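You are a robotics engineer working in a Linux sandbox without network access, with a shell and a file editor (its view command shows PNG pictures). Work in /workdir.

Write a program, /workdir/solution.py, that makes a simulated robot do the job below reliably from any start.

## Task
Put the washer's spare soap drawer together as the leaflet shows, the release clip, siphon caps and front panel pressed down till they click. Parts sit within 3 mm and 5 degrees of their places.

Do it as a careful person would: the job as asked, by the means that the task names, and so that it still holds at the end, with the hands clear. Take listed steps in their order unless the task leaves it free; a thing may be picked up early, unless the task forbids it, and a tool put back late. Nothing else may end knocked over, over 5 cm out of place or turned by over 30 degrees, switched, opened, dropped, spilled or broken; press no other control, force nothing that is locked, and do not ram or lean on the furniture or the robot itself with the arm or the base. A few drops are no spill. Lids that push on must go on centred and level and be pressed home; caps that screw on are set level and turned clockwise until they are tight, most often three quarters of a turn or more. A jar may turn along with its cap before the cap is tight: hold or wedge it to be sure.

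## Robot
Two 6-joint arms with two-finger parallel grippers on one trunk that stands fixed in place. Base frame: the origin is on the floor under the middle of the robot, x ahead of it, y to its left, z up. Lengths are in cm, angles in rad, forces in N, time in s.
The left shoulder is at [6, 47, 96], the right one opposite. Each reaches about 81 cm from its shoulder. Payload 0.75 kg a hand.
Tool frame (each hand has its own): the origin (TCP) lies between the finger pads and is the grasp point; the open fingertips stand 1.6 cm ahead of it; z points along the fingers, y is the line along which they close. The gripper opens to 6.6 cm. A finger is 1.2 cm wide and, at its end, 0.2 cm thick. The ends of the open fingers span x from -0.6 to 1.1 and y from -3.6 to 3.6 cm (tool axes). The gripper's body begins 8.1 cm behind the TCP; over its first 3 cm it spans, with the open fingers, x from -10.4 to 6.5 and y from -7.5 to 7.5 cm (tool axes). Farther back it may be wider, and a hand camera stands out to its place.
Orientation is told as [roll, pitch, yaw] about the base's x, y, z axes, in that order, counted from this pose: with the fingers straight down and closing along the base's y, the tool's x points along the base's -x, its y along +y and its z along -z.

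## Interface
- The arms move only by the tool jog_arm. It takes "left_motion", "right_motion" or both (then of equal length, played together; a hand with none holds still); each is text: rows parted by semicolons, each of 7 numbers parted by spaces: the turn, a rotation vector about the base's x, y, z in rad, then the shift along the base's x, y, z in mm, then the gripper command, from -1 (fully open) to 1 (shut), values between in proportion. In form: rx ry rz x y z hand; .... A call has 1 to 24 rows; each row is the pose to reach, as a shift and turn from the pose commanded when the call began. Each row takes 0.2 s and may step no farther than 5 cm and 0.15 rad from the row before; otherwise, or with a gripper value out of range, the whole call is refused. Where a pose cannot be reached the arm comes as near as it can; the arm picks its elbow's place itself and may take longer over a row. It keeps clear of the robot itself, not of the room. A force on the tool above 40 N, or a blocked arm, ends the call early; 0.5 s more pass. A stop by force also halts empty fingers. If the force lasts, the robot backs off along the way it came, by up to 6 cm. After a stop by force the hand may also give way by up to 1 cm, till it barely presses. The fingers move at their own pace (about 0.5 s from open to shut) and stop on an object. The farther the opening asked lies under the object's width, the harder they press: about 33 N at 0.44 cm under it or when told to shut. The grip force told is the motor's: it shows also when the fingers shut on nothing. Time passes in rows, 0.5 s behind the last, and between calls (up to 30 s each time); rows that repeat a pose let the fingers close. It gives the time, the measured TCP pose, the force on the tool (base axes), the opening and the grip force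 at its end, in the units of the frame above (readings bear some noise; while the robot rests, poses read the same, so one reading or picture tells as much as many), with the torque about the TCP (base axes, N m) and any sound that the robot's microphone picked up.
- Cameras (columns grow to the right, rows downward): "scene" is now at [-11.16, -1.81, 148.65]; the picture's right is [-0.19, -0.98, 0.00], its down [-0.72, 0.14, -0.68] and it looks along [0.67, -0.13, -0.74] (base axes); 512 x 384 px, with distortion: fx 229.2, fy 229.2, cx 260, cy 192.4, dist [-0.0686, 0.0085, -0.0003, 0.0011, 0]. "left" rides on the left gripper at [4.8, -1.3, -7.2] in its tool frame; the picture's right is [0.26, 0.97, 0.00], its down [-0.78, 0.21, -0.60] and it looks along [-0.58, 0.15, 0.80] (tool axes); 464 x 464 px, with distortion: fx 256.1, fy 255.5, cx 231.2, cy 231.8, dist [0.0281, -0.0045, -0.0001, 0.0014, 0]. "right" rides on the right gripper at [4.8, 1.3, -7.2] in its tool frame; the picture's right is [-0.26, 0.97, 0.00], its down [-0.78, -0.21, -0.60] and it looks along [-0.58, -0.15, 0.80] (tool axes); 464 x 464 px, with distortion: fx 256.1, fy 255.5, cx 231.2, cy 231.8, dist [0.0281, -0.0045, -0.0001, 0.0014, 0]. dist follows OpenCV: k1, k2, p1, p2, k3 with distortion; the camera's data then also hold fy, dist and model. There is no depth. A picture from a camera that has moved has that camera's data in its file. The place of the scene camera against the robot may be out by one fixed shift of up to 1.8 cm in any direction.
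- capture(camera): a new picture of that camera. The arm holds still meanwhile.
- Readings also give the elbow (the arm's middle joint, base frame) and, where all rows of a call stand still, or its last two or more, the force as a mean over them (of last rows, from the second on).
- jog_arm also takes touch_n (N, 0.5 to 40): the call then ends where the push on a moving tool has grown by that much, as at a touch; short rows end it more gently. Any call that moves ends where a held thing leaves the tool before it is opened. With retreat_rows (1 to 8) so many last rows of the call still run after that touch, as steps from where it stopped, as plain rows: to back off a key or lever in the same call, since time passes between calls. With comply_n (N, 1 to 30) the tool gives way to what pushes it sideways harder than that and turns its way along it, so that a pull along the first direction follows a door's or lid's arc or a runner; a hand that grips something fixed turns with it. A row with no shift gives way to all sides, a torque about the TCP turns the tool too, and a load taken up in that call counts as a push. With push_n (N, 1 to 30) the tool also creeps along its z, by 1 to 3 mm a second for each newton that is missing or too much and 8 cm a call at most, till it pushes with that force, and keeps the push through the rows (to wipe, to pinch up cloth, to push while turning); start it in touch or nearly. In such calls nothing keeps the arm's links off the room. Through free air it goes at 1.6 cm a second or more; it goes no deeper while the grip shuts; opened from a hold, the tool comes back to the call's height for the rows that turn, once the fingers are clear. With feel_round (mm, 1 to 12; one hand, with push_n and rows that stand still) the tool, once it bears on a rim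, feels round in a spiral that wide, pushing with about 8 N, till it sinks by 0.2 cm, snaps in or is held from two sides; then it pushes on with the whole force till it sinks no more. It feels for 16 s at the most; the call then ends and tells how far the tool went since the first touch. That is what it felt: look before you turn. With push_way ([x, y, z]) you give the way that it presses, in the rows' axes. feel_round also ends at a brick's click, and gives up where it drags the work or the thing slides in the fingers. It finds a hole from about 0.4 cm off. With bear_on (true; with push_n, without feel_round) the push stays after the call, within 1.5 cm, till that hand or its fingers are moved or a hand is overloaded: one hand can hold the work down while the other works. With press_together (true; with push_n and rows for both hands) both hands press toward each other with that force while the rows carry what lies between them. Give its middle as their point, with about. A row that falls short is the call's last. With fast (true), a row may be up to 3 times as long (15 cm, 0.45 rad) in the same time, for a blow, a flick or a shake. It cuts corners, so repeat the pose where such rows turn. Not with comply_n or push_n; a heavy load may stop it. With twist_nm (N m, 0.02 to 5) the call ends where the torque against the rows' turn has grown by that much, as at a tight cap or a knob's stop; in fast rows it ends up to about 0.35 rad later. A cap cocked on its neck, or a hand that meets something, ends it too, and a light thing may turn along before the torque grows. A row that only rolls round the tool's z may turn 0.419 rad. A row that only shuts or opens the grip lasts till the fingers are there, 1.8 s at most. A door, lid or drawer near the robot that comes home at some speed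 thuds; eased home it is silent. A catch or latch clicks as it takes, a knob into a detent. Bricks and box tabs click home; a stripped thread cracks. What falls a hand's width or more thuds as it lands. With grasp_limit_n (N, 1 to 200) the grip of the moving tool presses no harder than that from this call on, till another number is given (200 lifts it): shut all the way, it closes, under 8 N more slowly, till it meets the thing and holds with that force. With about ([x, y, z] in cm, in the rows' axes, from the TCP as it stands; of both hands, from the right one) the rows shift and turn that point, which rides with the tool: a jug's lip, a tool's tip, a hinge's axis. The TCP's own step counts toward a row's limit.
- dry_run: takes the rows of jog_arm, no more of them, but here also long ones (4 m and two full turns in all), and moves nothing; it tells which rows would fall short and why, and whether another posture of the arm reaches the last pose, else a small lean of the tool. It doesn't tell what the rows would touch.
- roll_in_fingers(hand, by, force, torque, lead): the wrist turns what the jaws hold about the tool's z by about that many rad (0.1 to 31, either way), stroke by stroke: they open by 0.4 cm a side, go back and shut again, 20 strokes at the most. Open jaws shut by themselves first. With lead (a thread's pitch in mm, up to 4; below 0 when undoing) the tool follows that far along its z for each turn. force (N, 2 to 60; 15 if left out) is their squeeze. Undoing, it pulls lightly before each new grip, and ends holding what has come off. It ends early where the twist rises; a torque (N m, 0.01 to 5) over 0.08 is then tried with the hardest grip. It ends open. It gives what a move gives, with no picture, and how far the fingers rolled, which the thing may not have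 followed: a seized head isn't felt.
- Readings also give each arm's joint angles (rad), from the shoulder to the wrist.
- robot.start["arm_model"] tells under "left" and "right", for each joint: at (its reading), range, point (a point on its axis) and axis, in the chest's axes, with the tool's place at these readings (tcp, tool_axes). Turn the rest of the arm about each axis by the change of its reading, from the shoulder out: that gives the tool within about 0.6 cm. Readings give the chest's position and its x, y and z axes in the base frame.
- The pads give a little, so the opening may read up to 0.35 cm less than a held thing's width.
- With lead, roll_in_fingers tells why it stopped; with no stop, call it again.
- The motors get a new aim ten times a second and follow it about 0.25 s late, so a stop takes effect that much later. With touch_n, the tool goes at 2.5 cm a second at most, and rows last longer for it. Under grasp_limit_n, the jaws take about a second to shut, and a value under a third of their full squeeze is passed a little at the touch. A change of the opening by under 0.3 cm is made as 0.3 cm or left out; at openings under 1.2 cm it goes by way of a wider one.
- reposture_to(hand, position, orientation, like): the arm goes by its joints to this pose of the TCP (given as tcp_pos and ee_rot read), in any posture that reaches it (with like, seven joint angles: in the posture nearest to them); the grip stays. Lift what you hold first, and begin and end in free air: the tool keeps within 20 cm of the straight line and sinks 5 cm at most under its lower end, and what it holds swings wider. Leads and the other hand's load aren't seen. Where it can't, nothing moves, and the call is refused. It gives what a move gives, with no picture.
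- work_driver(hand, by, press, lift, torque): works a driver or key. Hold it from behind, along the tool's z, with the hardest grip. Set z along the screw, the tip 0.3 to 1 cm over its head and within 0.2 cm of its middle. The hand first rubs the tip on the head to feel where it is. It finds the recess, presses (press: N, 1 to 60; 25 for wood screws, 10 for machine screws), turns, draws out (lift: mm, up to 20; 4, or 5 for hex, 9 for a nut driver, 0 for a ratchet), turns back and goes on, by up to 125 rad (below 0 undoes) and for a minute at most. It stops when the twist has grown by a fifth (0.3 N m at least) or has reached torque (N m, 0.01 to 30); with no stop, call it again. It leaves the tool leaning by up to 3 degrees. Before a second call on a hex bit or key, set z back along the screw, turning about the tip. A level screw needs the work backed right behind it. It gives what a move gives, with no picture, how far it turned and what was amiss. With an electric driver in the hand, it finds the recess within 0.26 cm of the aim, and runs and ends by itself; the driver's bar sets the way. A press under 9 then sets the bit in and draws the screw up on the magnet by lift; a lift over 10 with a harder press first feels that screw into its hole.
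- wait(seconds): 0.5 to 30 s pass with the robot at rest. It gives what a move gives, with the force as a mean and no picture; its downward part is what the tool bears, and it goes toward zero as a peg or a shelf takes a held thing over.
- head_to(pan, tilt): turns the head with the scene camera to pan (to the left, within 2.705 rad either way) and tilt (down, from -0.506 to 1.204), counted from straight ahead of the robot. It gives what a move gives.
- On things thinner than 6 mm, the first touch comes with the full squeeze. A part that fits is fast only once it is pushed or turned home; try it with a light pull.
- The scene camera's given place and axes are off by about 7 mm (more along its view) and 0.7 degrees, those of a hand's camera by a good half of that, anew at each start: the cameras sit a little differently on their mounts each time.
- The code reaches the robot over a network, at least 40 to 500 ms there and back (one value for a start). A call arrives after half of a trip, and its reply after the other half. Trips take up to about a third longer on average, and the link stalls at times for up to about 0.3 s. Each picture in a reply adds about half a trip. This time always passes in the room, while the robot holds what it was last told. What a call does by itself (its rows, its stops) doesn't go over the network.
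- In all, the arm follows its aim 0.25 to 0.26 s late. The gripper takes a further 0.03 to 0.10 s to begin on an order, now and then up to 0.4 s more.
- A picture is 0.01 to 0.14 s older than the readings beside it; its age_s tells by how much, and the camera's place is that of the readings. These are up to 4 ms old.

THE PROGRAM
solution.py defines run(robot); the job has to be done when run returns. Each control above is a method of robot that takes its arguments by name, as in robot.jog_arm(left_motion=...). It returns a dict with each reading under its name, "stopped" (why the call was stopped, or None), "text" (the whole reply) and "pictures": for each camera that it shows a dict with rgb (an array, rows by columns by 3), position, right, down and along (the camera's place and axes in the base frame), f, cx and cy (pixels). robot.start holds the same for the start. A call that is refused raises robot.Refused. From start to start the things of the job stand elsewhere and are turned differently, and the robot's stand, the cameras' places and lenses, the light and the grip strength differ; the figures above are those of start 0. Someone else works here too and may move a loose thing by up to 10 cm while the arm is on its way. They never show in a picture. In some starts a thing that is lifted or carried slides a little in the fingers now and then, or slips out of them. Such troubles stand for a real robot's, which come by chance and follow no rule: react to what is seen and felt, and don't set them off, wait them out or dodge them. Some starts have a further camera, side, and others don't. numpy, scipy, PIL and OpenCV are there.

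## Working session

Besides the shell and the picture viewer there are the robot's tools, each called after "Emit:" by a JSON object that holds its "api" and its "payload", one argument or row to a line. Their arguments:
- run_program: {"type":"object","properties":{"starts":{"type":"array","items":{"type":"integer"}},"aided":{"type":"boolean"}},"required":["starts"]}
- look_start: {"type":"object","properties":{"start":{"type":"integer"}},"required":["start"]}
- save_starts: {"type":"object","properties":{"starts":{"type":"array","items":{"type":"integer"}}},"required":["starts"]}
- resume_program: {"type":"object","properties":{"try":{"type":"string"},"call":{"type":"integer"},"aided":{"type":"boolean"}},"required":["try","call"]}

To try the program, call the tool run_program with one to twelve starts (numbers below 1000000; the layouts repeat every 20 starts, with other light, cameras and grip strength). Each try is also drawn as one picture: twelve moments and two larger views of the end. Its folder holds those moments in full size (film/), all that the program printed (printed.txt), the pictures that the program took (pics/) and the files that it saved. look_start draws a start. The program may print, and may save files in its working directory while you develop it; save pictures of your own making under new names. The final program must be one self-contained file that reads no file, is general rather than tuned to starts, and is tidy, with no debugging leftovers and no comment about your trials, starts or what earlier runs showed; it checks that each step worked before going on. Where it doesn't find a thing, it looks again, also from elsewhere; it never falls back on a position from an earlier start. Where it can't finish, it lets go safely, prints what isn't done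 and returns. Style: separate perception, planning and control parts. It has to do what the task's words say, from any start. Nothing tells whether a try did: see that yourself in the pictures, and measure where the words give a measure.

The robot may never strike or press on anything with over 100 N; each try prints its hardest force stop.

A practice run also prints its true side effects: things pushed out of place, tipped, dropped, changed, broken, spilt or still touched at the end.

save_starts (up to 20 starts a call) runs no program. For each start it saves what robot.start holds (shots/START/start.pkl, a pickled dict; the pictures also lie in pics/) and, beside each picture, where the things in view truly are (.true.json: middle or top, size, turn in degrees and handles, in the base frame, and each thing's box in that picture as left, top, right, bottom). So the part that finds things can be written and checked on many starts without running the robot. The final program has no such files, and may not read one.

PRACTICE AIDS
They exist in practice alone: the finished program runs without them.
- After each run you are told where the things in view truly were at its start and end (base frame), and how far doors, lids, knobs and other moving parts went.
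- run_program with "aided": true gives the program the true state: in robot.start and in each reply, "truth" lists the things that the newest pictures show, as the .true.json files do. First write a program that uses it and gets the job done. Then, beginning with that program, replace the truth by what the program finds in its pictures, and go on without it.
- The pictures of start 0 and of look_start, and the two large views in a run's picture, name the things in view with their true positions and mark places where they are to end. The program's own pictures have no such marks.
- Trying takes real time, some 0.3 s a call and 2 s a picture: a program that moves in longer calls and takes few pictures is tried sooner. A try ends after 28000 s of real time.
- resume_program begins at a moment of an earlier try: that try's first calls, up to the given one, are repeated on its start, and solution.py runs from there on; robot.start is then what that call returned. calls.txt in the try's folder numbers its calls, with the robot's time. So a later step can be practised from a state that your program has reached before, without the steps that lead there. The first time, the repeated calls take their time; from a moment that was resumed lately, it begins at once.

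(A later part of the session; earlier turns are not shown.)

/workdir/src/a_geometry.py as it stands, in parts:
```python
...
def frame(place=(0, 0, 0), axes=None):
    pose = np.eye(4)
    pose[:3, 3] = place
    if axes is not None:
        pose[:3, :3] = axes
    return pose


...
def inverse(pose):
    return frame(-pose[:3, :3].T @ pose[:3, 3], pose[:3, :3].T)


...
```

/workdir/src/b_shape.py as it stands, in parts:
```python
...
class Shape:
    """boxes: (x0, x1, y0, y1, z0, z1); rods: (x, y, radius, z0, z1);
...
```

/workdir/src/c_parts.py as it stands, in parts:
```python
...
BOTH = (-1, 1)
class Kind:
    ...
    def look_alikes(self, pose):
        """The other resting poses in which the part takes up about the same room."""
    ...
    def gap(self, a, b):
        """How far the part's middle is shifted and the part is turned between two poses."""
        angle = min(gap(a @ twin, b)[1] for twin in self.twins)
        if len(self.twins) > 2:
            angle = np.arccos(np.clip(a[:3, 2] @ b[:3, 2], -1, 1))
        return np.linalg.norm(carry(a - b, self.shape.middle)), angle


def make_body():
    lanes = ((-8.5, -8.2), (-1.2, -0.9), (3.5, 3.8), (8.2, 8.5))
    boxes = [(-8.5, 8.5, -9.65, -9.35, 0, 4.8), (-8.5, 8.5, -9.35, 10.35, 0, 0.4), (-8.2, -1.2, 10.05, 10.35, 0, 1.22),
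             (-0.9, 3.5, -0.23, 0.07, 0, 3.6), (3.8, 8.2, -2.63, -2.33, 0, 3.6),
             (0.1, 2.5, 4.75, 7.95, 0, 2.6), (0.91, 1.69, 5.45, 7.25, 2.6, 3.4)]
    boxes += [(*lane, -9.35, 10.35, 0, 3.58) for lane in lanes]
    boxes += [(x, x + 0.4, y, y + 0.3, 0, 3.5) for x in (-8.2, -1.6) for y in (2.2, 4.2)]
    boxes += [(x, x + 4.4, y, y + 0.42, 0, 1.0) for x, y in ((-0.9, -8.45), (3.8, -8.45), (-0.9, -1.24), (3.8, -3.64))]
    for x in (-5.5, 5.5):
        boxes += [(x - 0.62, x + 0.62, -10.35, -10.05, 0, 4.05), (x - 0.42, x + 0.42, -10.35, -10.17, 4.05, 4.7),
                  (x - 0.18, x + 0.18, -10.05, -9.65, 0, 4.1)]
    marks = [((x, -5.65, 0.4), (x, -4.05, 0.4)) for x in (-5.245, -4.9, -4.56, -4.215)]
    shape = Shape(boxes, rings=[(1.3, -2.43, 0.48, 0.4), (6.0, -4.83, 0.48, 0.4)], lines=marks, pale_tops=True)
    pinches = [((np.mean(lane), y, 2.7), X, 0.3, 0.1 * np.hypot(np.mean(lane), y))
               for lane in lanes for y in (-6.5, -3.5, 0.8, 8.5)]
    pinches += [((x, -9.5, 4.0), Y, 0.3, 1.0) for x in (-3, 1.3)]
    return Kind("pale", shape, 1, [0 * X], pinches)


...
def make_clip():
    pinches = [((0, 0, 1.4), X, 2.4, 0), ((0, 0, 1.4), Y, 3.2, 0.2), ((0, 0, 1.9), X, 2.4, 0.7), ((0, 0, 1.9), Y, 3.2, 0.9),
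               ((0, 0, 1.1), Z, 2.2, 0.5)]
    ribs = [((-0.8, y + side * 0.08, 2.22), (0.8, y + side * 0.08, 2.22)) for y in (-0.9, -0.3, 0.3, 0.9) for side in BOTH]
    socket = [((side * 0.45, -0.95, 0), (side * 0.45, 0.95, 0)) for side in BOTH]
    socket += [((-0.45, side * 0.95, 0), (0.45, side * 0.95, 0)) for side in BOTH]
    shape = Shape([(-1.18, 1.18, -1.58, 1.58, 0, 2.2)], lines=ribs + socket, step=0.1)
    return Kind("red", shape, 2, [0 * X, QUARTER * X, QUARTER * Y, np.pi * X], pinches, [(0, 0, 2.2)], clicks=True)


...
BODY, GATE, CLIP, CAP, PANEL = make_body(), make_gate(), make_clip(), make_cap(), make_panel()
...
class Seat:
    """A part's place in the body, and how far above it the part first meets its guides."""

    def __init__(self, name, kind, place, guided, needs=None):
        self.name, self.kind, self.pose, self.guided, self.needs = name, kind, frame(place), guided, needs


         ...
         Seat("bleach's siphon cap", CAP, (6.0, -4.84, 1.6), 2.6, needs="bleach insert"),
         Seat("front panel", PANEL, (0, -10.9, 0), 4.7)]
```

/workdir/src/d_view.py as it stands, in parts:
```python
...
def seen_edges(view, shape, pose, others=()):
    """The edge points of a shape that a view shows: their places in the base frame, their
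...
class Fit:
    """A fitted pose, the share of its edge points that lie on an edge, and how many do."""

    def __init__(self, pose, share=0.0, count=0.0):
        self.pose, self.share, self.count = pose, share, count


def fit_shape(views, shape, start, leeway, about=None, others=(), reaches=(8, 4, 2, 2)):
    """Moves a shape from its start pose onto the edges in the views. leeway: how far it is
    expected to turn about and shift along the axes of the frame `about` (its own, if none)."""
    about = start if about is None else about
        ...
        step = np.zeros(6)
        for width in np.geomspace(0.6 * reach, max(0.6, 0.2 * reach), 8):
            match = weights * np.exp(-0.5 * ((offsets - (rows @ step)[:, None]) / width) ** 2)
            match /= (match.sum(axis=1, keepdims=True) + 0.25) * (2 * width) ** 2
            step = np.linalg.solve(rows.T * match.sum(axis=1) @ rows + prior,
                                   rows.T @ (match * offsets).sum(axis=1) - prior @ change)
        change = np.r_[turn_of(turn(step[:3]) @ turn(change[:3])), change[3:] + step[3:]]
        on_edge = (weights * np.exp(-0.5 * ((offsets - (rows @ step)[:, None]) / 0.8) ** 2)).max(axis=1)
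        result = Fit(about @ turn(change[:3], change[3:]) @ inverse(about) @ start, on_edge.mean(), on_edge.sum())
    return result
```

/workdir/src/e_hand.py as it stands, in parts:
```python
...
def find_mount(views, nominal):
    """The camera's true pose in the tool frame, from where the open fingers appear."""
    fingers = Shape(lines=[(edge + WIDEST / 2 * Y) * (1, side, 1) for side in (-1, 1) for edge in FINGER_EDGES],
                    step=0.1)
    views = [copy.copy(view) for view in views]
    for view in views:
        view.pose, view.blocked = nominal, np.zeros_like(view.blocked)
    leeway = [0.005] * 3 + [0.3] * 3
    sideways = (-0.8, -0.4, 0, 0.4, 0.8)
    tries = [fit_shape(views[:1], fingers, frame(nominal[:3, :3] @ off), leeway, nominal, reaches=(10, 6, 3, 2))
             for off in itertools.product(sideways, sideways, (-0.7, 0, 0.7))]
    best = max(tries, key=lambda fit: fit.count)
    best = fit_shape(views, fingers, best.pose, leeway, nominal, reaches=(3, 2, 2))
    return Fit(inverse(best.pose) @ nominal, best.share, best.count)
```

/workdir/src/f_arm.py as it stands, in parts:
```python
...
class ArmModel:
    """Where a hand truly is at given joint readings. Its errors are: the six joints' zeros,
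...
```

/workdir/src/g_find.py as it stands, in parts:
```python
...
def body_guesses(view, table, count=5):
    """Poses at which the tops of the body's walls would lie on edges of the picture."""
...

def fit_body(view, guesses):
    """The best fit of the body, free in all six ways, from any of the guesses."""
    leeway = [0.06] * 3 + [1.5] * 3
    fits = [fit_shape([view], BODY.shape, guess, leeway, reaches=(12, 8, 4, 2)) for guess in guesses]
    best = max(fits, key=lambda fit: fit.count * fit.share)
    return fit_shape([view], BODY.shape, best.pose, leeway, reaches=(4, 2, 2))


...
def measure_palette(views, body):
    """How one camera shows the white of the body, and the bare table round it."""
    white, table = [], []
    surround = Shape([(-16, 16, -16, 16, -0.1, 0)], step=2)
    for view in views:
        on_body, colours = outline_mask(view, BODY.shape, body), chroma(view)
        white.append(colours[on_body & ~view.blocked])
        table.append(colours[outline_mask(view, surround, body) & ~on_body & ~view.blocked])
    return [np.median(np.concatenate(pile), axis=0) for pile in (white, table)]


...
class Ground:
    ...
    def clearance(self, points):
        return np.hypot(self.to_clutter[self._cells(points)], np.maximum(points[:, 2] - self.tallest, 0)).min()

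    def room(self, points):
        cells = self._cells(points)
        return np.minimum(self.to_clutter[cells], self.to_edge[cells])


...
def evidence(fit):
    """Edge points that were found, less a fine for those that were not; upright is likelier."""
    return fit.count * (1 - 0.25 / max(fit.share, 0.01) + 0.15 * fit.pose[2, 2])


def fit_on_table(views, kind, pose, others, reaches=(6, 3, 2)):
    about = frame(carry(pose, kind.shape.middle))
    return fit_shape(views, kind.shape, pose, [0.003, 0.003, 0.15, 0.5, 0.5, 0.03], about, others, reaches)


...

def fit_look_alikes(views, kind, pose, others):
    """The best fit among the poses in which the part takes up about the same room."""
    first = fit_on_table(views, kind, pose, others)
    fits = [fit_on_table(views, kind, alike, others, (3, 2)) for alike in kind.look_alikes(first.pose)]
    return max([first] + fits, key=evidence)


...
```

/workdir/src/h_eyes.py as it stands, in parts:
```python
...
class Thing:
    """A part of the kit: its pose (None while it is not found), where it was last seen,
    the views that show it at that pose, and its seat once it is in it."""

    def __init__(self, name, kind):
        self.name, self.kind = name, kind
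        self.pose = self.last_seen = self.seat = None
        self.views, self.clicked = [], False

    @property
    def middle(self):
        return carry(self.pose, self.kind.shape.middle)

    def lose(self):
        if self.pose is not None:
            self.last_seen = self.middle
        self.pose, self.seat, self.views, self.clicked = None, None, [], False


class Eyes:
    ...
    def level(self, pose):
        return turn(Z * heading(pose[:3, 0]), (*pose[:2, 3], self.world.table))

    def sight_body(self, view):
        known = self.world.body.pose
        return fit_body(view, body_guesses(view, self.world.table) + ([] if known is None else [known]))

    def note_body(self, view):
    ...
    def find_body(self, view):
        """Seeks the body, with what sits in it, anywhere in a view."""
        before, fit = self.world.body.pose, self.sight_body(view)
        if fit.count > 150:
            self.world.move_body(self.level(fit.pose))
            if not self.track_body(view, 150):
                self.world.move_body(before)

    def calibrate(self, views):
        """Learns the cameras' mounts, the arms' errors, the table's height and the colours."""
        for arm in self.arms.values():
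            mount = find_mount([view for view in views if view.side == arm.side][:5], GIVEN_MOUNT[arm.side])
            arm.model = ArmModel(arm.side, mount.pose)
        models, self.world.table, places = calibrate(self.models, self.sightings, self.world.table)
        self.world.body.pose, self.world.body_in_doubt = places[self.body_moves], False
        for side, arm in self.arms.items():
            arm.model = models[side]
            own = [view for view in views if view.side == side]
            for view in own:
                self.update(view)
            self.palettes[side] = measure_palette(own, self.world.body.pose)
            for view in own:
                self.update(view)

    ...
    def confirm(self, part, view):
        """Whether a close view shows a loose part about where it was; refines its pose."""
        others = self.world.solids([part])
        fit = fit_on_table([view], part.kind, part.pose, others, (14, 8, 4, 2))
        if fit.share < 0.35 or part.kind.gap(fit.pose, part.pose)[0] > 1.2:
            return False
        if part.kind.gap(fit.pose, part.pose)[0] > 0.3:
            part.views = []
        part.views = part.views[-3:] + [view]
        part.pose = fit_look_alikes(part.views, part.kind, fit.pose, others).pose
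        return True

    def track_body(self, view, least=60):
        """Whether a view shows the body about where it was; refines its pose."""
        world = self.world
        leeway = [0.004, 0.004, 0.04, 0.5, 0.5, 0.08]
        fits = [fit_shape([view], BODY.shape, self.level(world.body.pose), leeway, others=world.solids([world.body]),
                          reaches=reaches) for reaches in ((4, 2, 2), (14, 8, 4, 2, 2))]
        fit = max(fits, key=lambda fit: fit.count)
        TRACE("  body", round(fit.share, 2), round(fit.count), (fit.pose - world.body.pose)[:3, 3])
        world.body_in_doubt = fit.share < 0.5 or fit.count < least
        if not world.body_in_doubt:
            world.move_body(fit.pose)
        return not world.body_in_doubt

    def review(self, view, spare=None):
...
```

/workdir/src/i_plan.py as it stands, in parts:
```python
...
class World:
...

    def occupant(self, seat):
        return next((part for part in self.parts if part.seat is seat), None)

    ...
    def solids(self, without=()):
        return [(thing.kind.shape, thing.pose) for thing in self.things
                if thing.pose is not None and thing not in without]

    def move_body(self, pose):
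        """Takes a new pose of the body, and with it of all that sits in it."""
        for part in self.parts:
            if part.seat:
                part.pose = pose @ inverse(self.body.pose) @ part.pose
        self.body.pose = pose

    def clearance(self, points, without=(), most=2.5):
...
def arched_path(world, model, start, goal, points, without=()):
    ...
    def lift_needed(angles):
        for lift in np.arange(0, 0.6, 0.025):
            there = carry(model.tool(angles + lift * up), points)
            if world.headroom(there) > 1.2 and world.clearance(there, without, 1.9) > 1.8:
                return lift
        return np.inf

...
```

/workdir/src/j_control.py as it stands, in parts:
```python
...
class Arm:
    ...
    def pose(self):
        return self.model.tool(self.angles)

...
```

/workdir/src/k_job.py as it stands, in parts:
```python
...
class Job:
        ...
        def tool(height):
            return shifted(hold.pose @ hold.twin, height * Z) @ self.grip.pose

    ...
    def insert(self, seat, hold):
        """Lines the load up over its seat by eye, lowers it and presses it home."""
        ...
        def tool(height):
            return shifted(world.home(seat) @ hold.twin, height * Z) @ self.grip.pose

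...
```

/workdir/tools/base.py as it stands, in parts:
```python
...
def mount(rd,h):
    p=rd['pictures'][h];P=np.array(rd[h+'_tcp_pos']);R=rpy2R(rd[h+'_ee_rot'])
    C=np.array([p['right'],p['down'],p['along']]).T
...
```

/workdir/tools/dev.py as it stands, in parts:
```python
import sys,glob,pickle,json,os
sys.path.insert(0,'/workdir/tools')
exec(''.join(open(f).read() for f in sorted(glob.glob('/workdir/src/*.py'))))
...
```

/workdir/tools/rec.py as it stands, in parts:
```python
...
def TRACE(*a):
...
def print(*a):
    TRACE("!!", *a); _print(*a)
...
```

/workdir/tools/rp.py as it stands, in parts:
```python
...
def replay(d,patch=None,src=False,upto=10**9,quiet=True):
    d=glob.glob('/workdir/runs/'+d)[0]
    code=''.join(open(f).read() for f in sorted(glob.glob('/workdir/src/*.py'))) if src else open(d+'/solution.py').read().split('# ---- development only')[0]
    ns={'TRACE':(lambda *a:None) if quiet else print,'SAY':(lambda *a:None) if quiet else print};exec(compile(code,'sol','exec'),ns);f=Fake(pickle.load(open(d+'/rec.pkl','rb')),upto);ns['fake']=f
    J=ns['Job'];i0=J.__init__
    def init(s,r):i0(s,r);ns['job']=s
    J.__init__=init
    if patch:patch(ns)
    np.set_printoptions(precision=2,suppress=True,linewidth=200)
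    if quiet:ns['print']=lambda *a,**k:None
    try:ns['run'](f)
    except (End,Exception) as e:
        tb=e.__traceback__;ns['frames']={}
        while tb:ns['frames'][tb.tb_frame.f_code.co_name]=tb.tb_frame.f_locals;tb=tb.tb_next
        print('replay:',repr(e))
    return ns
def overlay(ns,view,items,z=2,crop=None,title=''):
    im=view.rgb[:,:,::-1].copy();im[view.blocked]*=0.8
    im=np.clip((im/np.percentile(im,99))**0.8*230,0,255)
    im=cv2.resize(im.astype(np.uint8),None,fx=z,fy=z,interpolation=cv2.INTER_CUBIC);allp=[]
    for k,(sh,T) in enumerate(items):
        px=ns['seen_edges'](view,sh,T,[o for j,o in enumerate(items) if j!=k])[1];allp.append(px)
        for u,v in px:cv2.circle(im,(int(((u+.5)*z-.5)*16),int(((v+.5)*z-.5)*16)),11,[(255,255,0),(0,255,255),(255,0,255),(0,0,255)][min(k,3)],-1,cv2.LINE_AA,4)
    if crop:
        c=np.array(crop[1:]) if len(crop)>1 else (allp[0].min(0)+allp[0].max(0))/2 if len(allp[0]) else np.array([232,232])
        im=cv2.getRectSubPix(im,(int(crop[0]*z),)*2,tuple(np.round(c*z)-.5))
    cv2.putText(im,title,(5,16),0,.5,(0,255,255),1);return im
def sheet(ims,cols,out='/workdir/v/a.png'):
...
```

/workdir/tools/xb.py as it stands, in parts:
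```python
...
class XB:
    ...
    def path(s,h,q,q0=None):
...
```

```bash
cd /workdir; grep -v "^    \|# .* pic" runs/017_start3/trace.txt | cut -c1-170 | head -230
```

```text
detergent gate [('l', 10, 1.4), ('l', 10, 1.4)] t 99.6
  grasp [ 0.09 -0.02  0.05] opening 1.29 1.4
  held 0.61 138 [-0.01 -0.06 -0.01] [ 0.32  0.07 -0.01]
  held 0.62 140 [ 0.    0.02 -0.  ] [ 0.49  0.02 -0.1 ]
  body 0.89 537 [-0.02  0.01  0.  ]
  miss [0.03 0.11 5.63] 0.6
  held 0.7 159 [-0.   -0.01  0.01] [-0.05  0.04  0.13]
  body 0.86 413 [-0.01  0.01 -0.  ]
  miss [ 0.03 -0.04  3.7 ] 0.3
  held 0.7 108 [ 0.05 -0.01  0.01] [-0.17 -0.55  0.17]
  body 0.86 328 [ 0.02  0.03 -0.01]
  miss [0.01 0.05 0.12] 0.7
  press 6 [ 0.02 -0.01 -0.05] [-9.4  5.2  9. ] 0.907
  clicked False drop 0.0
  body 0.86 477 [-0.03 -0.02  0.01]
  seating [(np.float64(0.05), np.float64(0.77), 161), (np.float64(0.07), np.float64(0.77), 161)]
  seating [-0.02 -0.    0.05] 0.4
release clip [('r', 20, 2.4), ('r', 20, 2.4), ('l', 30, 2.4), ('l', 30, 2.4)] t 170.2
  grasp [-0.16  0.01 -0.07] opening 2.31 2.4
  held 0.62 161 [ 0.05 -0.05  0.03] [-0.15  0.   -0.58]
  held 0.58 149 [-0.01  0.08  0.02] [1.58 0.4  0.36]
  down [0.17 0.11 0.14]
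release clip [('l', 30, 2.4), ('l', 30, 2.4)] t 217.8
  grasp [-0.1   0.21 -0.11] opening 2.31 2.4
  held 0.86 205 [-0.17  0.03  0.05] [-0.07  0.04  1.41]
  held 0.84 202 [ 0.01 -0.02  0.01] [-0.19  0.58 -0.28]
  body 0.81 294 [-0.03  0.04  0.03]
  miss [-0.16  0.14  3.08] 0.9
  held 0.84 201 [ 0.   -0.01  0.01] [ 0.09  0.11 -0.24]
  body 0.74 229 [-0.    0.02 -0.  ]
  miss [-0.03  0.    1.36] 0.4
  held 0.8 193 [ 0.   -0.02  0.01] [-0.13  0.06  0.2 ]
  body 0.72 144 [-0.06  0.03 -0.01]
  miss [-0.04  0.05  0.13] 0.3
  press 14 [ 0.04 -0.   -0.06] [ 4.4 -5.8 17.6] 1.022
# 128 jog_arm snap None False
  press 24 [ 0.05 -0.01 -0.18] [ 5.9 -5.9 28.1] 1.045
  clicked True drop 0.0
  body 0.83 278 [-0.03  0.03  0.01]
  seating [(np.float64(0.03), np.float64(0.7), 211), (np.float64(0.14), np.float64(0.73), 256)]
  seating [ 0.04 -0.12  0.14] 1.8
softener insert [('l', 1, 4.3), ('l', 0, 4.3)] t 267.3
  grasp [ 0.02  0.01 -0.02] opening 4.16 4.3
  held 0.81 303 [ 0.04 -0.01 -0.01] [-0.24  0.16 -0.08]
  held 0.78 289 [-0.02 -0.01 -0.01] [-0.24  0.31 -0.05]
  body 0.91 201 [ 0.01 -0.01 -0.01]
  miss [-0.04  0.1   6.1 ] 0.6
  held 0.79 294 [-0.    0.01  0.01] [0.12 0.01 0.  ]
  body 0.87 192 [-0.02  0.01 -0.  ]
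  miss [ 0.06 -0.05  4.37] 0.2
  held 0.79 292 [-0. -0. -0.] [-0.01  0.03  0.01]
  body 0.74 140 [-0.03 -0.01  0.02]
  miss [ 0.01 -0.03  0.3 ] 0.3
  clicked False drop 0.25
  body 0.81 319 [ 0.05  0.02 -0.01]
  seating [(np.float64(-0.02), np.float64(0.85), 332), (np.float64(-0.0), np.float64(0.85), 333)]
  seating [ 0.04 -0.03 -0.02] 0.7
bleach insert [('l', 10, 4.3), ('l', 10, 4.3)] t 319.9
  grasp [-0.1  -0.12  0.01] opening 4.16 4.3
  held 0.68 272 [0.19 0.07 0.02] [0.12 0.03 0.15]
  held 0.72 291 [-0.01  0.1  -0.04] [0.87 0.07 0.07]
  body 0.73 360 [-0.01  0.01 -0.07]
  miss [0.11 0.15 6.19] 0.7
  held 0.66 266 [-0.01  0.01 -0.01] [0.06 0.16 0.1 ]
  body 0.73 359 [0.03 0.01 0.02]
  miss [ 0.1  -0.09  4.38] 0.3
  held 0.67 267 [ 0. -0.  0.] [-0.01 -0.01 -0.02]
  body 0.73 356 [ 0.01 -0.04  0.01]
  miss [ 0.04 -0.08  4.49] 0.1
  held 0.65 262 [-0. -0.  0.] [-0.02  0.02 -0.02]
  body 0.68 340 [-0.01 -0.01  0.  ]
  miss [0.01 0.02 4.22] 0.4
  held 0.84 263 [ 0.02 -0.09  0.05] [-0.85 -0.27 -0.05]
  body 0.69 322 [-0.09  0.03 -0.03]
  miss [-0.04  0.03  1.75] 0.9
  clicked False drop 1.5
  body 0.78 504 [-0.01 -0.03  0.05]
  seating [(np.float64(-0.0), np.float64(0.8), 251), (np.float64(0.03), np.float64(0.8), 253)]
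  seating [-0.    0.01 -0.  ] 0.2
siphon cap [('r', 30, 1.8), ('r', 30, 1.8)] t 393.7
  grasp [-0.04  0.03 -0.02] opening 1.65 1.8
  held 0.58 95 [-0.04  0.04 -0.02] [-0.   -0.06 -1.01]
  held 0.6 97 [ 0.04  0.02 -0.02] [ 0.1  -0.96  0.02]
  body 0.78 432 [-0.05 -0.06 -0.03]
  miss [-0.01  0.11  4.94] 1.2
  held 0.7 114 [-0.03 -0.01 -0.  ] [-0.34  0.31  0.01]
  body 0.77 323 [ 0.02  0.01 -0.  ]
  miss [-0.02 -0.01  3.13] 0.5
  held 0.61 82 [-0.03 -0.03  0.01] [-0.13  0.67 -0.02]
  body 0.7 218 [-0.05 -0.   -0.  ]
  miss [0.02 0.09 0.21] 1.0
# 245 jog_arm snap None False
  press 14 [-0.06 -0.08 -0.32] [-2.4 -3.7 15.3] 1.0
  clicked True drop 0.0
  body 0.74 359 [-0.04 -0.04 -0.03]
  seating [(np.float64(-0.07), np.float64(0.62), 117), (np.float64(-0.07), np.float64(0.62), 117)]
  seating [-0.03  0.03 -0.07] 1.3
siphon cap [('r', 20, 1.8), ('r', 20, 1.8)] t 443.7
  grasp [-0.12  0.01 -0.01] opening 1.64 1.8
  held 0.52 79 [ 0.07  0.01 -0.03] [0.05 0.07 1.2 ]
  held 0.62 94 [-0.01 -0.02  0.02] [-0.25  0.31 -0.  ]
  body 0.75 496 [0.07 0.04 0.01]
  miss [-0.22  0.25  5.27] 0.2
  held 0.66 101 [ 0.01  0.01 -0.02] [ 0.12 -0.01 -0.  ]
  body 0.71 457 [0.01 0.02 0.02]
  miss [0.04 0.   3.09] 0.4
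  held 0.58 78 [-0.    0.05 -0.05] [ 1.09  0.18 -0.  ]
  body 0.68 375 [-0.04  0.   -0.03]
  miss [-0.03 -0.04  0.23] 0.5
  press 14 [ 0.07 -0.03 -0.18] [-4.3 -5.1 16.7] 0.898
  press 24 [ 0.03 -0.05 -0.2 ] [ 4.5  5.3 25.3] 0.92
# 277 jog_arm snap None False
  press 34 [-0.03 -0.05 -0.32] [ 3.9  4.9 33.3] 0.942
  clicked True drop 0.0
  body 0.7 545 [-0.06 -0.1   0.01]
  seating [(np.float64(0.03), np.float64(0.69), 142), (np.float64(0.03), np.float64(0.69), 142)]
  seating [-0.    0.08  0.03] 1.1
front panel [('l', 1, 1.4), ('l', 0, 1.4)] t 489.0
  grasp [ 0.06 -0.02 -0.08] opening 1.31 1.4
  held 0.73 115 [-0.05  0.06  0.01] [-0.42  0.1   0.03]
  held 0.71 112 [-0.07 -0.    0.01] [-0.09 -0.03  0.08]
  body 0.72 110 [ 0.01 -0.01  0.05]
  miss [0.2  0.02 7.18] 0.5
  held 0.77 125 [-0.03 -0.   -0.02] [ 0.05 -0.2   0.02]
  body 0.68 112 [ 0.    0.08 -0.11]
  miss [-0.05 -0.07  5.27] 0.2
  held 0.77 128 [0.03 0.01 0.01] [ 0.06 -0.14  0.04]
  body 0.83 113 [ 0.   -0.05  0.1 ]
  miss [0.03 0.03 5.11] 0.3
  held 0.68 113 [-0.03  0.01  0.01] [0.1  0.18 0.13]
  body 0.81 103 [-0.   -0.01  0.  ]
  miss [ 0.15 -0.1   4.73] 0.8
  blocked
  held 0.75 125 [0.02 0.01 0.01] [ 0.08 -0.04 -0.03]
  body 0.84 105 [ 0.01 -0.    0.  ]
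  miss [ 0.03 -0.03  5.13] 0.2
  held 0.74 120 [ 0.03 -0.   -0.  ] [ 0.    0.07 -0.09]
  body 0.82 101 [ 0.01 -0.01 -0.  ]
  miss [ 0.1  -0.15  4.72] 0.5
  blocked
  held 0.76 122 [0.02 0.02 0.01] [0.11 0.   0.01]
  body 0.85 104 [-0.01 -0.02 -0.  ]
  miss [0.02 0.01 5.11] 0.2
  held 0.88 92 [ 0.    0.   -0.01] [ 0.06  0.39 -0.15]
  body 0.79 57 [ 0.03 -0.   -0.02]
!! front panel: the drawer's body is no longer there
  body 0.54 218 [ 0.35 -0.01 -0.03]
body search False [50.43  7.42 73.85]
  held 0.69 112 [ 0.   -0.01  0.01] [-0.11  0.02  0.03]
  down [ 0.06 -0.03  0.06]
front panel [('r', 0, 1.4), ('r', 0, 1.4), ('l', 50, 1.4), ('l', 50, 1.4)] t 595.6
  grasp [-0.01  0.08  0.04] opening 1.31 1.4
  held 0.7 157 [-0.01 -0.01 -0.02] [0.23 0.04 0.01]
  held 0.6 130 [ 0.    0.01 -0.03] [ 0.09 -0.15  0.12]
  down [-0.06  0.15  0.08]
front panel [('l', 50, 1.4), ('l', 50, 1.4)] t 633.3
  grasp [-0.02  0.02 -0.08] opening 1.31 1.4
  held 0.72 171 [0.04 0.03 0.05] [ 0.22 -0.13 -0.22]
  held 0.64 146 [ 0.04  0.02 -0.02] [ 0.37 -0.16  0.12]
  body 0.48 100 [-0.29 -0.01  0.03]
!! front panel: the drawer's body is no longer there
  body 0.25 158 [ 0.2  -0.02 -0.04]
body search True [50.43  7.42 73.85]
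  body 0.45 235 [ 0.04  0.04 -0.02]
body search True [50.43  7.42 73.85]
  body 0.16 67 [-0.74  0.79 -0.01]
body search True [50.43  7.42 73.85]
  body 0.35 193 [ 0.05 -0.02  0.01]
body search True [50.43  7.42 73.85]
  body 0.19 91 [ 0.99 -0.07  0.07]
body search True [50.43  7.42 73.85]
!! front panel: the drawer's body is not to be seen
  body 0.35 98 [0.05 0.18 0.08]
body search True [50.43  7.42 73.85]
  body 0.19 104 [ 0.13 -0.03  0.03]
body search True [50.43  7.42 73.85]
  body 0.5 344 [ 0.   -0.02  0.02]
body search False [46.32  7.48 73.9 ]
  held 0.41 97 [-0.32 -0.06  0.46] [0.07 3.52 0.58]
  down [-0.14 -0.18  0.32]
front panel [('l', 0, 1.4), ('l', 0, 1.4)] t 745.5
  grasp [-0.06  0.    0.03] opening 1.33 1.4
  held 0.72 114 [-0.02  0.02 -0.03] [-0.38  0.03 -0.03]
  held 0.78 118 [ 0.04 -0.01  0.02] [-0.13  0.01 -0.06]
  body 0.84 149 [-0.01  0.01  0.01]
  miss [-0.07  0.04  7.03] 0.7
  held 0.73 114 [-0.03  0.02  0.  ] [ 0.15 -0.08 -0.09]
  body 0.84 115 [-0.02  0.   -0.02]
  miss [ 0.02 -0.05  5.25] 0.2
  held 0.88 93 [-0.01  0.01 -0.01] [ 0.1  -0.   -0.07]
  body 0.87 62 [-0.03  0.05 -0.01]
  miss [ 0.04 -0.05  0.18] 0.2
# 464 jog_arm snap None False
  press 14 [ 0.02 -0.02 -0.14] [-4.5  4.1 17.7] 0.682
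  clicked True drop 0.0
  body 0.7 145 [ 0.06 -0.06  0.06]
  seating [(np.float64(-0.03), np.float64(0.82), 173), (np.float64(-0.03), np.float64(0.82), 173)]
  seating [-0.03 -0.01 -0.03] 0.5
!! calls 471 pics 87 cpu 56
```

```bash
cd /workdir; cat > /tmp/c1.py <<'E'
import sys;sys.path.insert(0,'/workdir/tools')
from rp import *
got=[]
def patch(ns):
    E=ns['Eyes'];c0=E.confirm;t0=E.track_held
    def confirm(s,part,view):
        r=c0(s,part,view)
        if part.kind is ns['CLIP']:got.append((view,part.pose.copy()))
        return r
    def th(s,part,view,held,on_table=False):
        r=t0(s,part,view,held,on_table)
        if part.kind is ns['CLIP'] and r is not None:got.append((view,view.tool@r))
        return r
    E.confirm=confirm;E.track_held=th
ims=[]
for d in ('017_start3','017_start16'):
    got.clear();ns=replay(d,patch,upto=130)
    for v,T in got[:4]:
        im=overlay(ns,v,[(ns['CLIP'].shape,T)],z=3,crop=(120,))
        S=ns['Shape'](lines=[((sx*1.18,sy*1.58,z),(sx*1.18,sy*1.58,z+.001)) for sx in(-1,1) for sy in(-1,1) for z in (0,.5,1,1.5,2)])
        px=ns['seen_edges'](v,ns['CLIP'].shape,T)[1];c=(px.min(0)+px.max(0))/2
        im=overlay(ns,v,[(S,T)],z=3,crop=(120,*c));ims.append(im)
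sheet(ims,4)
E
python3 /tmp/c1.py
```

```text
replay: End('end at 130')
replay: End('end at 130')
```

View /workdir/v/a.png

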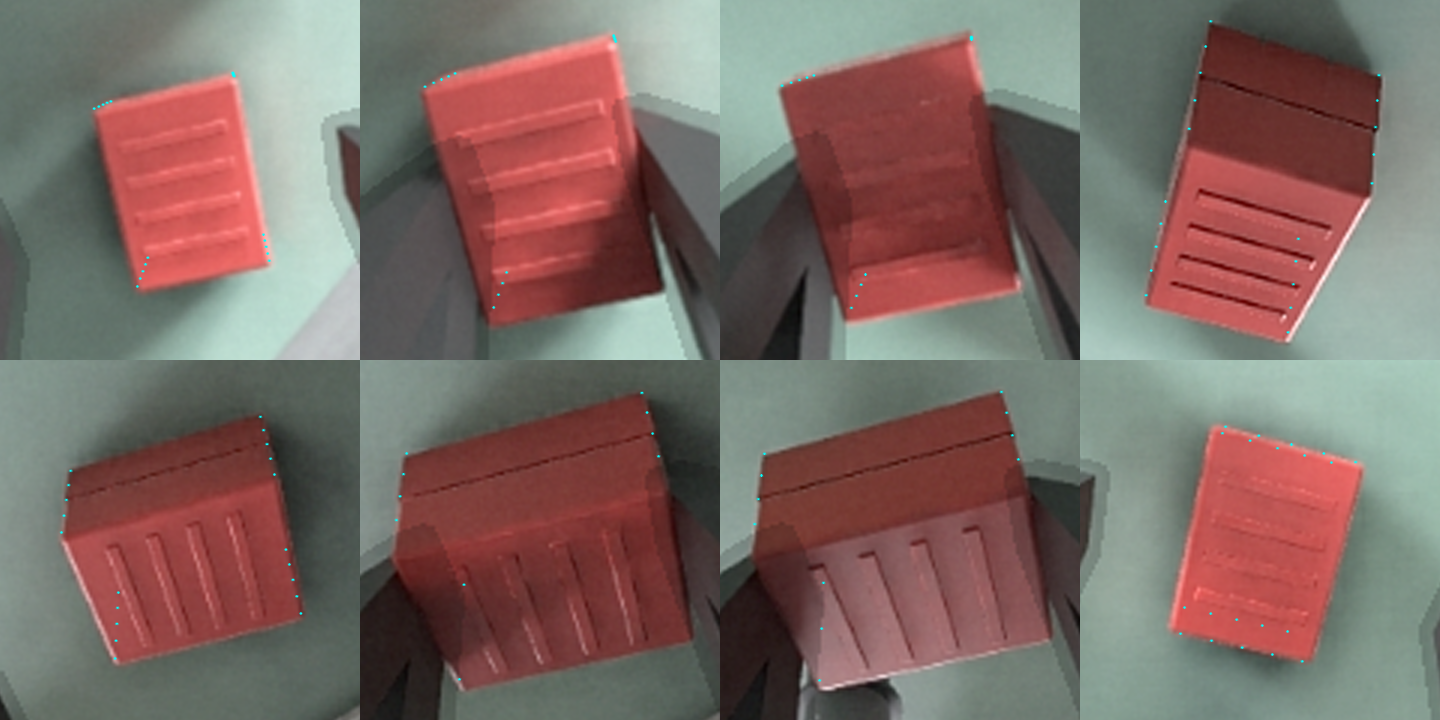

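```bash
cd /workdir; cp -r src src_017; python3 - <<'E'
import re
def sub(f,a,b,n=1):
    s=open(f).read();assert s.count(a)>=1,(f,a);assert n==0 or s.count(a)==n,(f,a,s.count(a));open(f,'w').write(s.replace(a,b))
# clip seam
sub('src/c_parts.py','''    socket = [((side * 0.45, -0.95, 0), (side * 0.45, 0.95, 0)) for side in BOTH]
    socket += [((-0.45, side * 0.95, 0), (0.45, side * 0.95, 0)) for side in BOTH]
    shape = Shape([(-1.18, 1.18, -1.58, 1.58, 0, 2.2)], lines=ribs + socket, step=0.1)
''','''    socket, seam = rectangle(0.45, 0.95, 0), rectangle(1.18, 1.58, 1.03)
    shape = Shape([(-1.18, 1.18, -1.58, 1.58, 0, 2.2)], lines=ribs + socket + seam, step=0.1)
''')
sub('src/c_parts.py','''def make_body():''','''def rectangle(x, y, z):
    corners = [(x, y, z), (-x, y, z), (-x, -y, z), (x, -y, z)]
    return list(zip(corners, corners[1:] + corners[:1]))


def make_body():''')
sub('src/c_parts.py','''    """A part's place in the body, and how far above it the part first meets its guides."""

    def __init__(self, name, kind, place, guided, needs=None):
        self.name, self.kind, self.pose, self.guided, self.needs = name, kind, frame(place), guided, needs
''','''    """A part's place in the body. guided: how far above it the part first meets its guides;
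    aside: where the middle of their mouth lies; needs: the seat that must be filled first."""

    def __init__(self, name, kind, place, guided, aside=0 * X, needs=None):
        self.name, self.kind, self.pose = name, kind, frame(place)
        self.guided, self.aside, self.needs = guided, aside, needs
''')
sub('src/c_parts.py','Seat("front panel", PANEL, (0, -10.9, 0), 4.7)]','Seat("front panel", PANEL, (0, -10.9, 0), 4.8, aside=-0.08 * Y)]')
# riders
sub('src/d_view.py','''    """A fitted pose, the share of its edge points that lie on an edge, and how many do."""

    def __init__(self, pose, share=0.0, count=0.0):
        self.pose, self.share, self.count = pose, share, count


def fit_shape(views, shape, start, leeway, about=None, others=(), reaches=(8, 4, 2, 2)):
    """Moves a shape from its start pose onto the edges in the views. leeway: how far it is
    expected to turn about and shift along the axes of the frame `about` (its own, if none)."""''','''    """A fitted pose, how many of its edge points are in sight, and how many lie on an edge."""

    def __init__(self, pose, on_edge=()):
        self.pose, self.shown, self.count = pose, len(on_edge), np.sum(on_edge)
        self.share = self.count / max(self.shown, 1)


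def fit_shape(views, shape, start, leeway, about=None, others=(), reaches=(8, 4, 2, 2), riders=()):
    """Moves a shape from its start pose onto the edges in the views. leeway: how far it is
    expected to turn about and shift along the axes of the frame `about` (its own, if none);
    others: shapes that may hide it; riders: shapes that move with it, posed in its frame."""''')
sub('src/d_view.py','''        for view in views:
            points, pixels, normals, signs, rates = seen_edges(view, shape, result.pose, others)
''','''        group = [(shape, result.pose)] + [(rider, result.pose @ offset) for rider, offset in riders]
        for view, member in itertools.product(views, group):
            hiding = [fellow for fellow in group if fellow is not member] + list(others)
            points, pixels, normals, signs, rates = seen_edges(view, *member, hiding)
''')
sub('src/d_view.py','@ start, on_edge.mean(), on_edge.sum())','@ start, on_edge)')
sub('src/e_hand.py','''    best = fit_shape(views, fingers, best.pose, leeway, nominal, reaches=(3, 2, 2))
    return Fit(inverse(best.pose) @ nominal, best.share, best.count)
''','''    return inverse(fit_shape(views, fingers, best.pose, leeway, nominal, reaches=(3, 2, 2)).pose) @ nominal
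''')
sub('src/h_eyes.py','ArmModel(arm.side, mount.pose)','ArmModel(arm.side, mount)')
sub('src/g_find.py','''def fit_body(view, guesses):
    """The best fit of the body, free in all six ways, from any of the guesses."""
    leeway = [0.06] * 3 + [1.5] * 3
    fits = [fit_shape([view], BODY.shape, guess, leeway, reaches=(12, 8, 4, 2)) for guess in guesses]
    best = max(fits, key=lambda fit: fit.count * fit.share)
    return fit_shape([view], BODY.shape, best.pose, leeway, reaches=(4, 2, 2))
''','''def fit_body(view, guesses, riders, others):
    """The best fit of the body, free in all six ways, from any of the guesses."""
    def fit_from(pose, reaches):
        return fit_shape([view], BODY.shape, pose, [0.06] * 3 + [1.5] * 3, None, others, reaches, riders)

    best = max((fit_from(guess, (12, 8, 4, 2)) for guess in guesses), key=lambda fit: fit.count * fit.share)
    return fit_from(best.pose, (4, 2, 2))
''')
sub('src/g_find.py','''def fit_look_alikes(views, kind, pose, others):
    """The best fit among the poses in which the part takes up about the same room."""
    first = fit_on_table(views, kind, pose, others)
    fits = [fit_on_table(views, kind, alike, others, (3, 2)) for alike in kind.look_alikes(first.pose)]
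    return max([first] + fits, key=evidence)
''','''def fit_look_alikes(views, kind, pose, others, margin=0.0):
    """The best fit among the poses in which the part takes up about the same room. Another
    than the given one has to be better by the margin."""
    first = fit_on_table(views, kind, pose, others)
    fits = [fit_on_table(views, kind, alike, others, (3, 2)) for alike in kind.look_alikes(first.pose)]
    return max([first] + fits, key=lambda fit: evidence(fit) + margin * first.count * (fit is first))
''')
sub('src/h_eyes.py','''        known = self.world.body.pose
        return fit_body(view, body_guesses(view, self.world.table) + ([] if known is None else [known]))
''','''        world, known = self.world, self.world.body.pose
        guesses = body_guesses(view, world.table) + ([] if known is None else [known])
        return fit_body(view, guesses, world.riders, world.solids(world.drawer))
''')
sub('src/h_eyes.py','''        if fit.count > 150:
            self.world.move_body(self.level(fit.pose))
            if not self.track_body(view, 150):
''','''        if fit.count > 150:
            self.world.move_body(self.level(fit.pose))
            if not self.track_body(view, 250):
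''')
sub('src/h_eyes.py','''        if part.kind.gap(fit.pose, part.pose)[0] > 0.3:
            part.views = []
        part.views = part.views[-3:] + [view]
        part.pose = fit_look_alikes(part.views, part.kind, fit.pose, others).pose
        return True

    def track_body(self, view, least=60):
        """Whether a view shows the body about where it was; refines its pose."""
        world = self.world
        leeway = [0.004, 0.004, 0.04, 0.5, 0.5, 0.08]
        fits = [fit_shape([view], BODY.shape, self.level(world.body.pose), leeway, others=world.solids([world.body]),
                          reaches=reaches) for reaches in ((4, 2, 2), (14, 8, 4, 2, 2))]
        fit = max(fits, key=lambda fit: fit.count)
        TRACE("  body", round(fit.share, 2), round(fit.count), (fit.pose - world.body.pose)[:3, 3])
        world.body_in_doubt = fit.share < 0.5 or fit.count < least
        if not world.body_in_doubt:
            world.move_body(fit.pose)
        return not world.body_in_doubt
''','''        earlier = part.views[-3:] if part.kind.gap(fit.pose, part.pose)[0] < 0.3 else []
        if earlier:
            fit = fit_look_alikes(earlier + [view], part.kind, fit.pose, others, 0.05)
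        part.pose, part.views = fit.pose, earlier + [view]
        return True

    def track_body(self, view, least=80):
        """Refines the body's pose from a view, or casts doubt on it; a view with fewer than
        `least` of its edge points in sight changes nothing. Returns whether the pose is trusted."""
        world, leeway = self.world, np.array([0.004, 0.004, 0.04, 0.5, 0.5, 0.08])
        fits = [fit_shape([view], BODY.shape, self.level(world.body.pose), leeway, None, world.solids(world.drawer),
                          reaches, world.riders) for reaches in ((4, 2, 2), (14, 8, 4, 2, 2))]
        fit = max(fits, key=lambda fit: fit.count)
        before = world.body.pose
        if fit.shown >= least:
            world.body_in_doubt = fit.share < 0.5
            if not world.body_in_doubt:
                world.move_body(fit.pose)
                world.move_body(fit_shape([view], BODY.shape, fit.pose, np.minimum(leeway, 0.03), None,
                                          world.solids([world.body]), (2, 2)).pose)
        TRACE("  body", round(fit.share, 2), round(fit.count), (fit.pose - before)[:3, 3], (world.body.pose - fit.pose)[:3, 3])
        return not world.body_in_doubt
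''')
sub('src/i_plan.py','''    def occupant(self, seat):''','''    @property
    def drawer(self):
        """The body and the parts that are in it."""
        return [self.body] + [part for part in self.parts if part.seat]

    @property
    def riders(self):
        return [(part.kind.shape, inverse(self.body.pose) @ part.pose) for part in self.drawer[1:]]

    def occupant(self, seat):''')
sub('src/i_plan.py','''        for part in self.parts:
            if part.seat:
                part.pose = pose @ inverse(self.body.pose) @ part.pose
        self.body.pose = pose
''','''        move = pose @ inverse(self.body.pose)
        for thing in self.drawer:
            thing.pose = move @ thing.pose
''')
sub('src/i_plan.py','''world.clearance(
                    hands, [world.body] + self.blockers + [part for part in world.parts if part.seat]) > 0.8:''','''world.clearance(hands, world.drawer + self.blockers) > 0.8:''')
E
cat > /tmp/t5.py <<'E'
# re-run track_body (new code) on the recorded views of old runs
import sys;sys.path.insert(0,'/workdir/tools')
from rp import *
import copy
new={'TRACE':print,'SAY':print};exec(''.join(open(f).read() for f in sorted(glob.glob('/workdir/src/*.py'))),new)
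def patch(ns):
    E=ns['Eyes'];t0=E.track_body
    def tb(s,view,least=60):
        w=new['World']();w.table=s.world.table
        for a,b in zip(w.things,s.world.things):a.pose=None if b.pose is None else b.pose.copy();a.seat=b.seat
        e=new['Eyes'].__new__(new['Eyes']);e.world=w;w.body_in_doubt=False
        n=len(w.drawer)
        import io,contextlib
        b=io.StringIO()
        with contextlib.redirect_stdout(b):e.track_body(view)
        r=t0(s,view,least)
        if n>3:print(ns['fake'].i,n,r,b.getvalue().strip(),'new-old',(w.body.pose-s.world.body.pose)[:3,3])
        return r
    E.track_body=tb
ns=replay(sys.argv[1],patch)
E
python3 /tmp/t5.py 017_start3 | head -70
```

```text
168 4 True body 0.8 618 [ 0.02  0.01 -0.  ] [0.01 0.02 0.  ] new-old [-0.01  0.    0.01]
186 4 True body 0.7 557 [-0.02  0.   -0.06] [ 0.01  0.   -0.  ] new-old [-0. -0.  0.]
193 4 True body 0.65 613 [0.02 0.02 0.  ] [ 0.01 -0.    0.01] new-old [-0.    0.   -0.01]
200 4 True body 0.66 622 [-0.01 -0.04  0.  ] [0.02 0.   0.  ] new-old [-0.  0. -0.]
204 4 True body 0.66 630 [-0.02  0.   -0.02] [ 0.01 -0.    0.02] new-old [-0.    0.   -0.01]
210 4 True body 0.64 603 [-0.1   0.03 -0.03] [ 0.01 -0.    0.02] new-old [-0.   -0.01  0.02]
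214 5 True body 0.72 1191 [-0.02 -0.04  0.03] [ 0.01 -0.    0.02] new-old [-0. -0.  0.]
231 5 True body 0.68 911 [-0.08 -0.07 -0.02] [0.01 0.   0.01] new-old [-0.01 -0.01  0.01]
237 5 True body 0.64 736 [ 0.   -0.   -0.01] [0.01 0.   0.01] new-old [-0.01 -0.01  0.01]
244 5 True body 0.57 528 [-0.05 -0.    0.01] [-0.    0.   -0.01] new-old [0. 0. 0.]
249 6 True body 0.59 860 [-0.06 -0.05 -0.01] [ 0.01  0.   -0.01] new-old [-0.01 -0.01  0.01]
265 6 True body 0.73 890 [0.05 0.03 0.05] [ 0.01  0.   -0.02] new-old [-0.01 -0.01  0.02]
268 6 True body 0.7 832 [0.   0.01 0.05] [ 0.    0.01 -0.02] new-old [-0.   -0.01  0.01]
274 6 True body 0.59 592 [-0.05  0.01 -0.01] [-0.   -0.    0.03] new-old [-0.02 -0.    0.04]
281 7 True body 0.63 1084 [-0.07 -0.12  0.07] [ 0.    0.01 -0.02] new-old [-0.   -0.01  0.03]
298 7 True body 0.66 610 [-0.03 -0.03  0.12] [ 0.01 -0.   -0.  ] new-old [-0.03 -0.03  0.07]
301 7 True body 0.62 449 [-0.04  0.01  0.09] [ 0.03 -0.01 -0.  ] new-old [-0.01 -0.08  0.2 ]
308 7 True body 0.62 445 [-0.04 -0.07  0.19] [ 0.03 -0.   -0.01] new-old [-0.01 -0.02  0.08]
311 7 True body 0.61 453 [-0.04 -0.04  0.1 ] [ 0.03 -0.01 -0.01] new-old [-0.01 -0.03  0.09]
320 7 True body 0.61 446 [ 0.01 -0.03  0.04] [0. 0. 0.] new-old [ 0.   -0.02  0.04]
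323 7 True body 0.6 446 [ 0.   -0.03  0.02] [ 0. -0.  0.] new-old [-0.   -0.02  0.03]
329 7 True body 0.62 442 [-0.04 -0.05  0.1 ] [ 0.03 -0.01 -0.  ] new-old [-0.01 -0.03  0.1 ]
341 7 False body 0.65 295 [ 0.02 -0.08  0.15] [ 0.   -0.01  0.  ] new-old [ 0.02 -0.09  0.15]
344 7 True body 0.32 238 [ 0.51 -0.01 -0.02] [-0.51  0.01  0.02] new-old [-0.35  0.01  0.03]
397 7 False body 0.46 147 [0.28 0.6  0.26] [-0.28 -0.6  -0.26] new-old [0. 0. 0.]
399 7 False body 0.17 229 [ 0.14 -0.02 -0.09] [-0.14  0.02  0.09] new-old [0. 0. 0.]
402 7 False body 0.39 506 [ 0.02  0.05 -0.03] [-0.02 -0.05  0.03] new-old [0. 0. 0.]
404 7 False body 0.15 187 [-0.7   0.4  -0.01] [ 0.7  -0.4   0.01] new-old [0. 0. 0.]
407 7 False body 0.23 438 [ 0.02 -0.14 -0.05] [-0.02  0.14  0.05] new-old [0. 0. 0.]
409 7 False body 0.14 212 [-0.86 -0.14  0.12] [ 0.86  0.14 -0.12] new-old [0. 0. 0.]
411 7 False body 0.14 136 [-0.03  0.16  0.06] [ 0.03 -0.16 -0.06] new-old [0. 0. 0.]
414 7 False body 0.26 258 [-0.04 -1.88 -0.05] [0.04 1.88 0.05] new-old [0. 0. 0.]
416 7 True body 0.29 569 [-0.01 -0.01  0.05] [ 0.01  0.01 -0.05] new-old [-0.    0.02 -0.02]
444 7 True body 0.69 582 [-0.   -0.03  0.1 ] [-0.    0.01  0.  ] new-old [ 0.   -0.03  0.09]
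451 7 True body 0.68 491 [-0.02 -0.05  0.1 ] [ 0.    0.01 -0.  ] new-old [ 0.   -0.04  0.12]
463 7 True body 0.68 317 [-0.03 -0.05  0.15] [-0.    0.    0.01] new-old [-0.   -0.09  0.16]
468 8 True body 0.71 662 [ 0.07 -0.1   0.14] [-0.01  0.01 -0.  ] new-old [ 0.   -0.03  0.08]
```

```bash
cd /workdir; cat > /tmp/t6.py <<'E'
import sys;sys.path.insert(0,'/workdir/tools')
from rp import *
ims=[]
def patch(ns):
    E=ns['Eyes'];t0=E.track_body
    def tb(s,view,least=60):
        r=t0(s,view,least)
        if ns['fake'].i in (311,463):
            w=s.world;p=w.parts[-1]
            ims.append(overlay(ns,view,[(w.body.kind.shape,w.body.pose),(p.kind.shape,p.pose)]+w.solids([w.body,p]),z=2))
            print(np.degrees(ns['heading'](w.body.pose[:3,0])),ns['inverse'](w.body.pose)@view.pose)
        return r
    E.track_body=tb
ns=replay(sys.argv[1],patch)
sheet(ims,2)
E
python3 /tmp/t6.py 017_start3
```

```text
-87.74312563018384 [[ 0.25 -0.78 -0.57  4.58]
 [-0.97 -0.22 -0.13 -9.72]
 [-0.02  0.58 -0.81 19.51]
 [ 0.    0.    0.    1.  ]]
-83.94175389191598 [[ 0.25 -0.78 -0.58  4.5 ]
 [-0.97 -0.21 -0.14 -9.69]
 [-0.01  0.59 -0.81 15.04]
 [ 0.    0.    0.    1.  ]]
```

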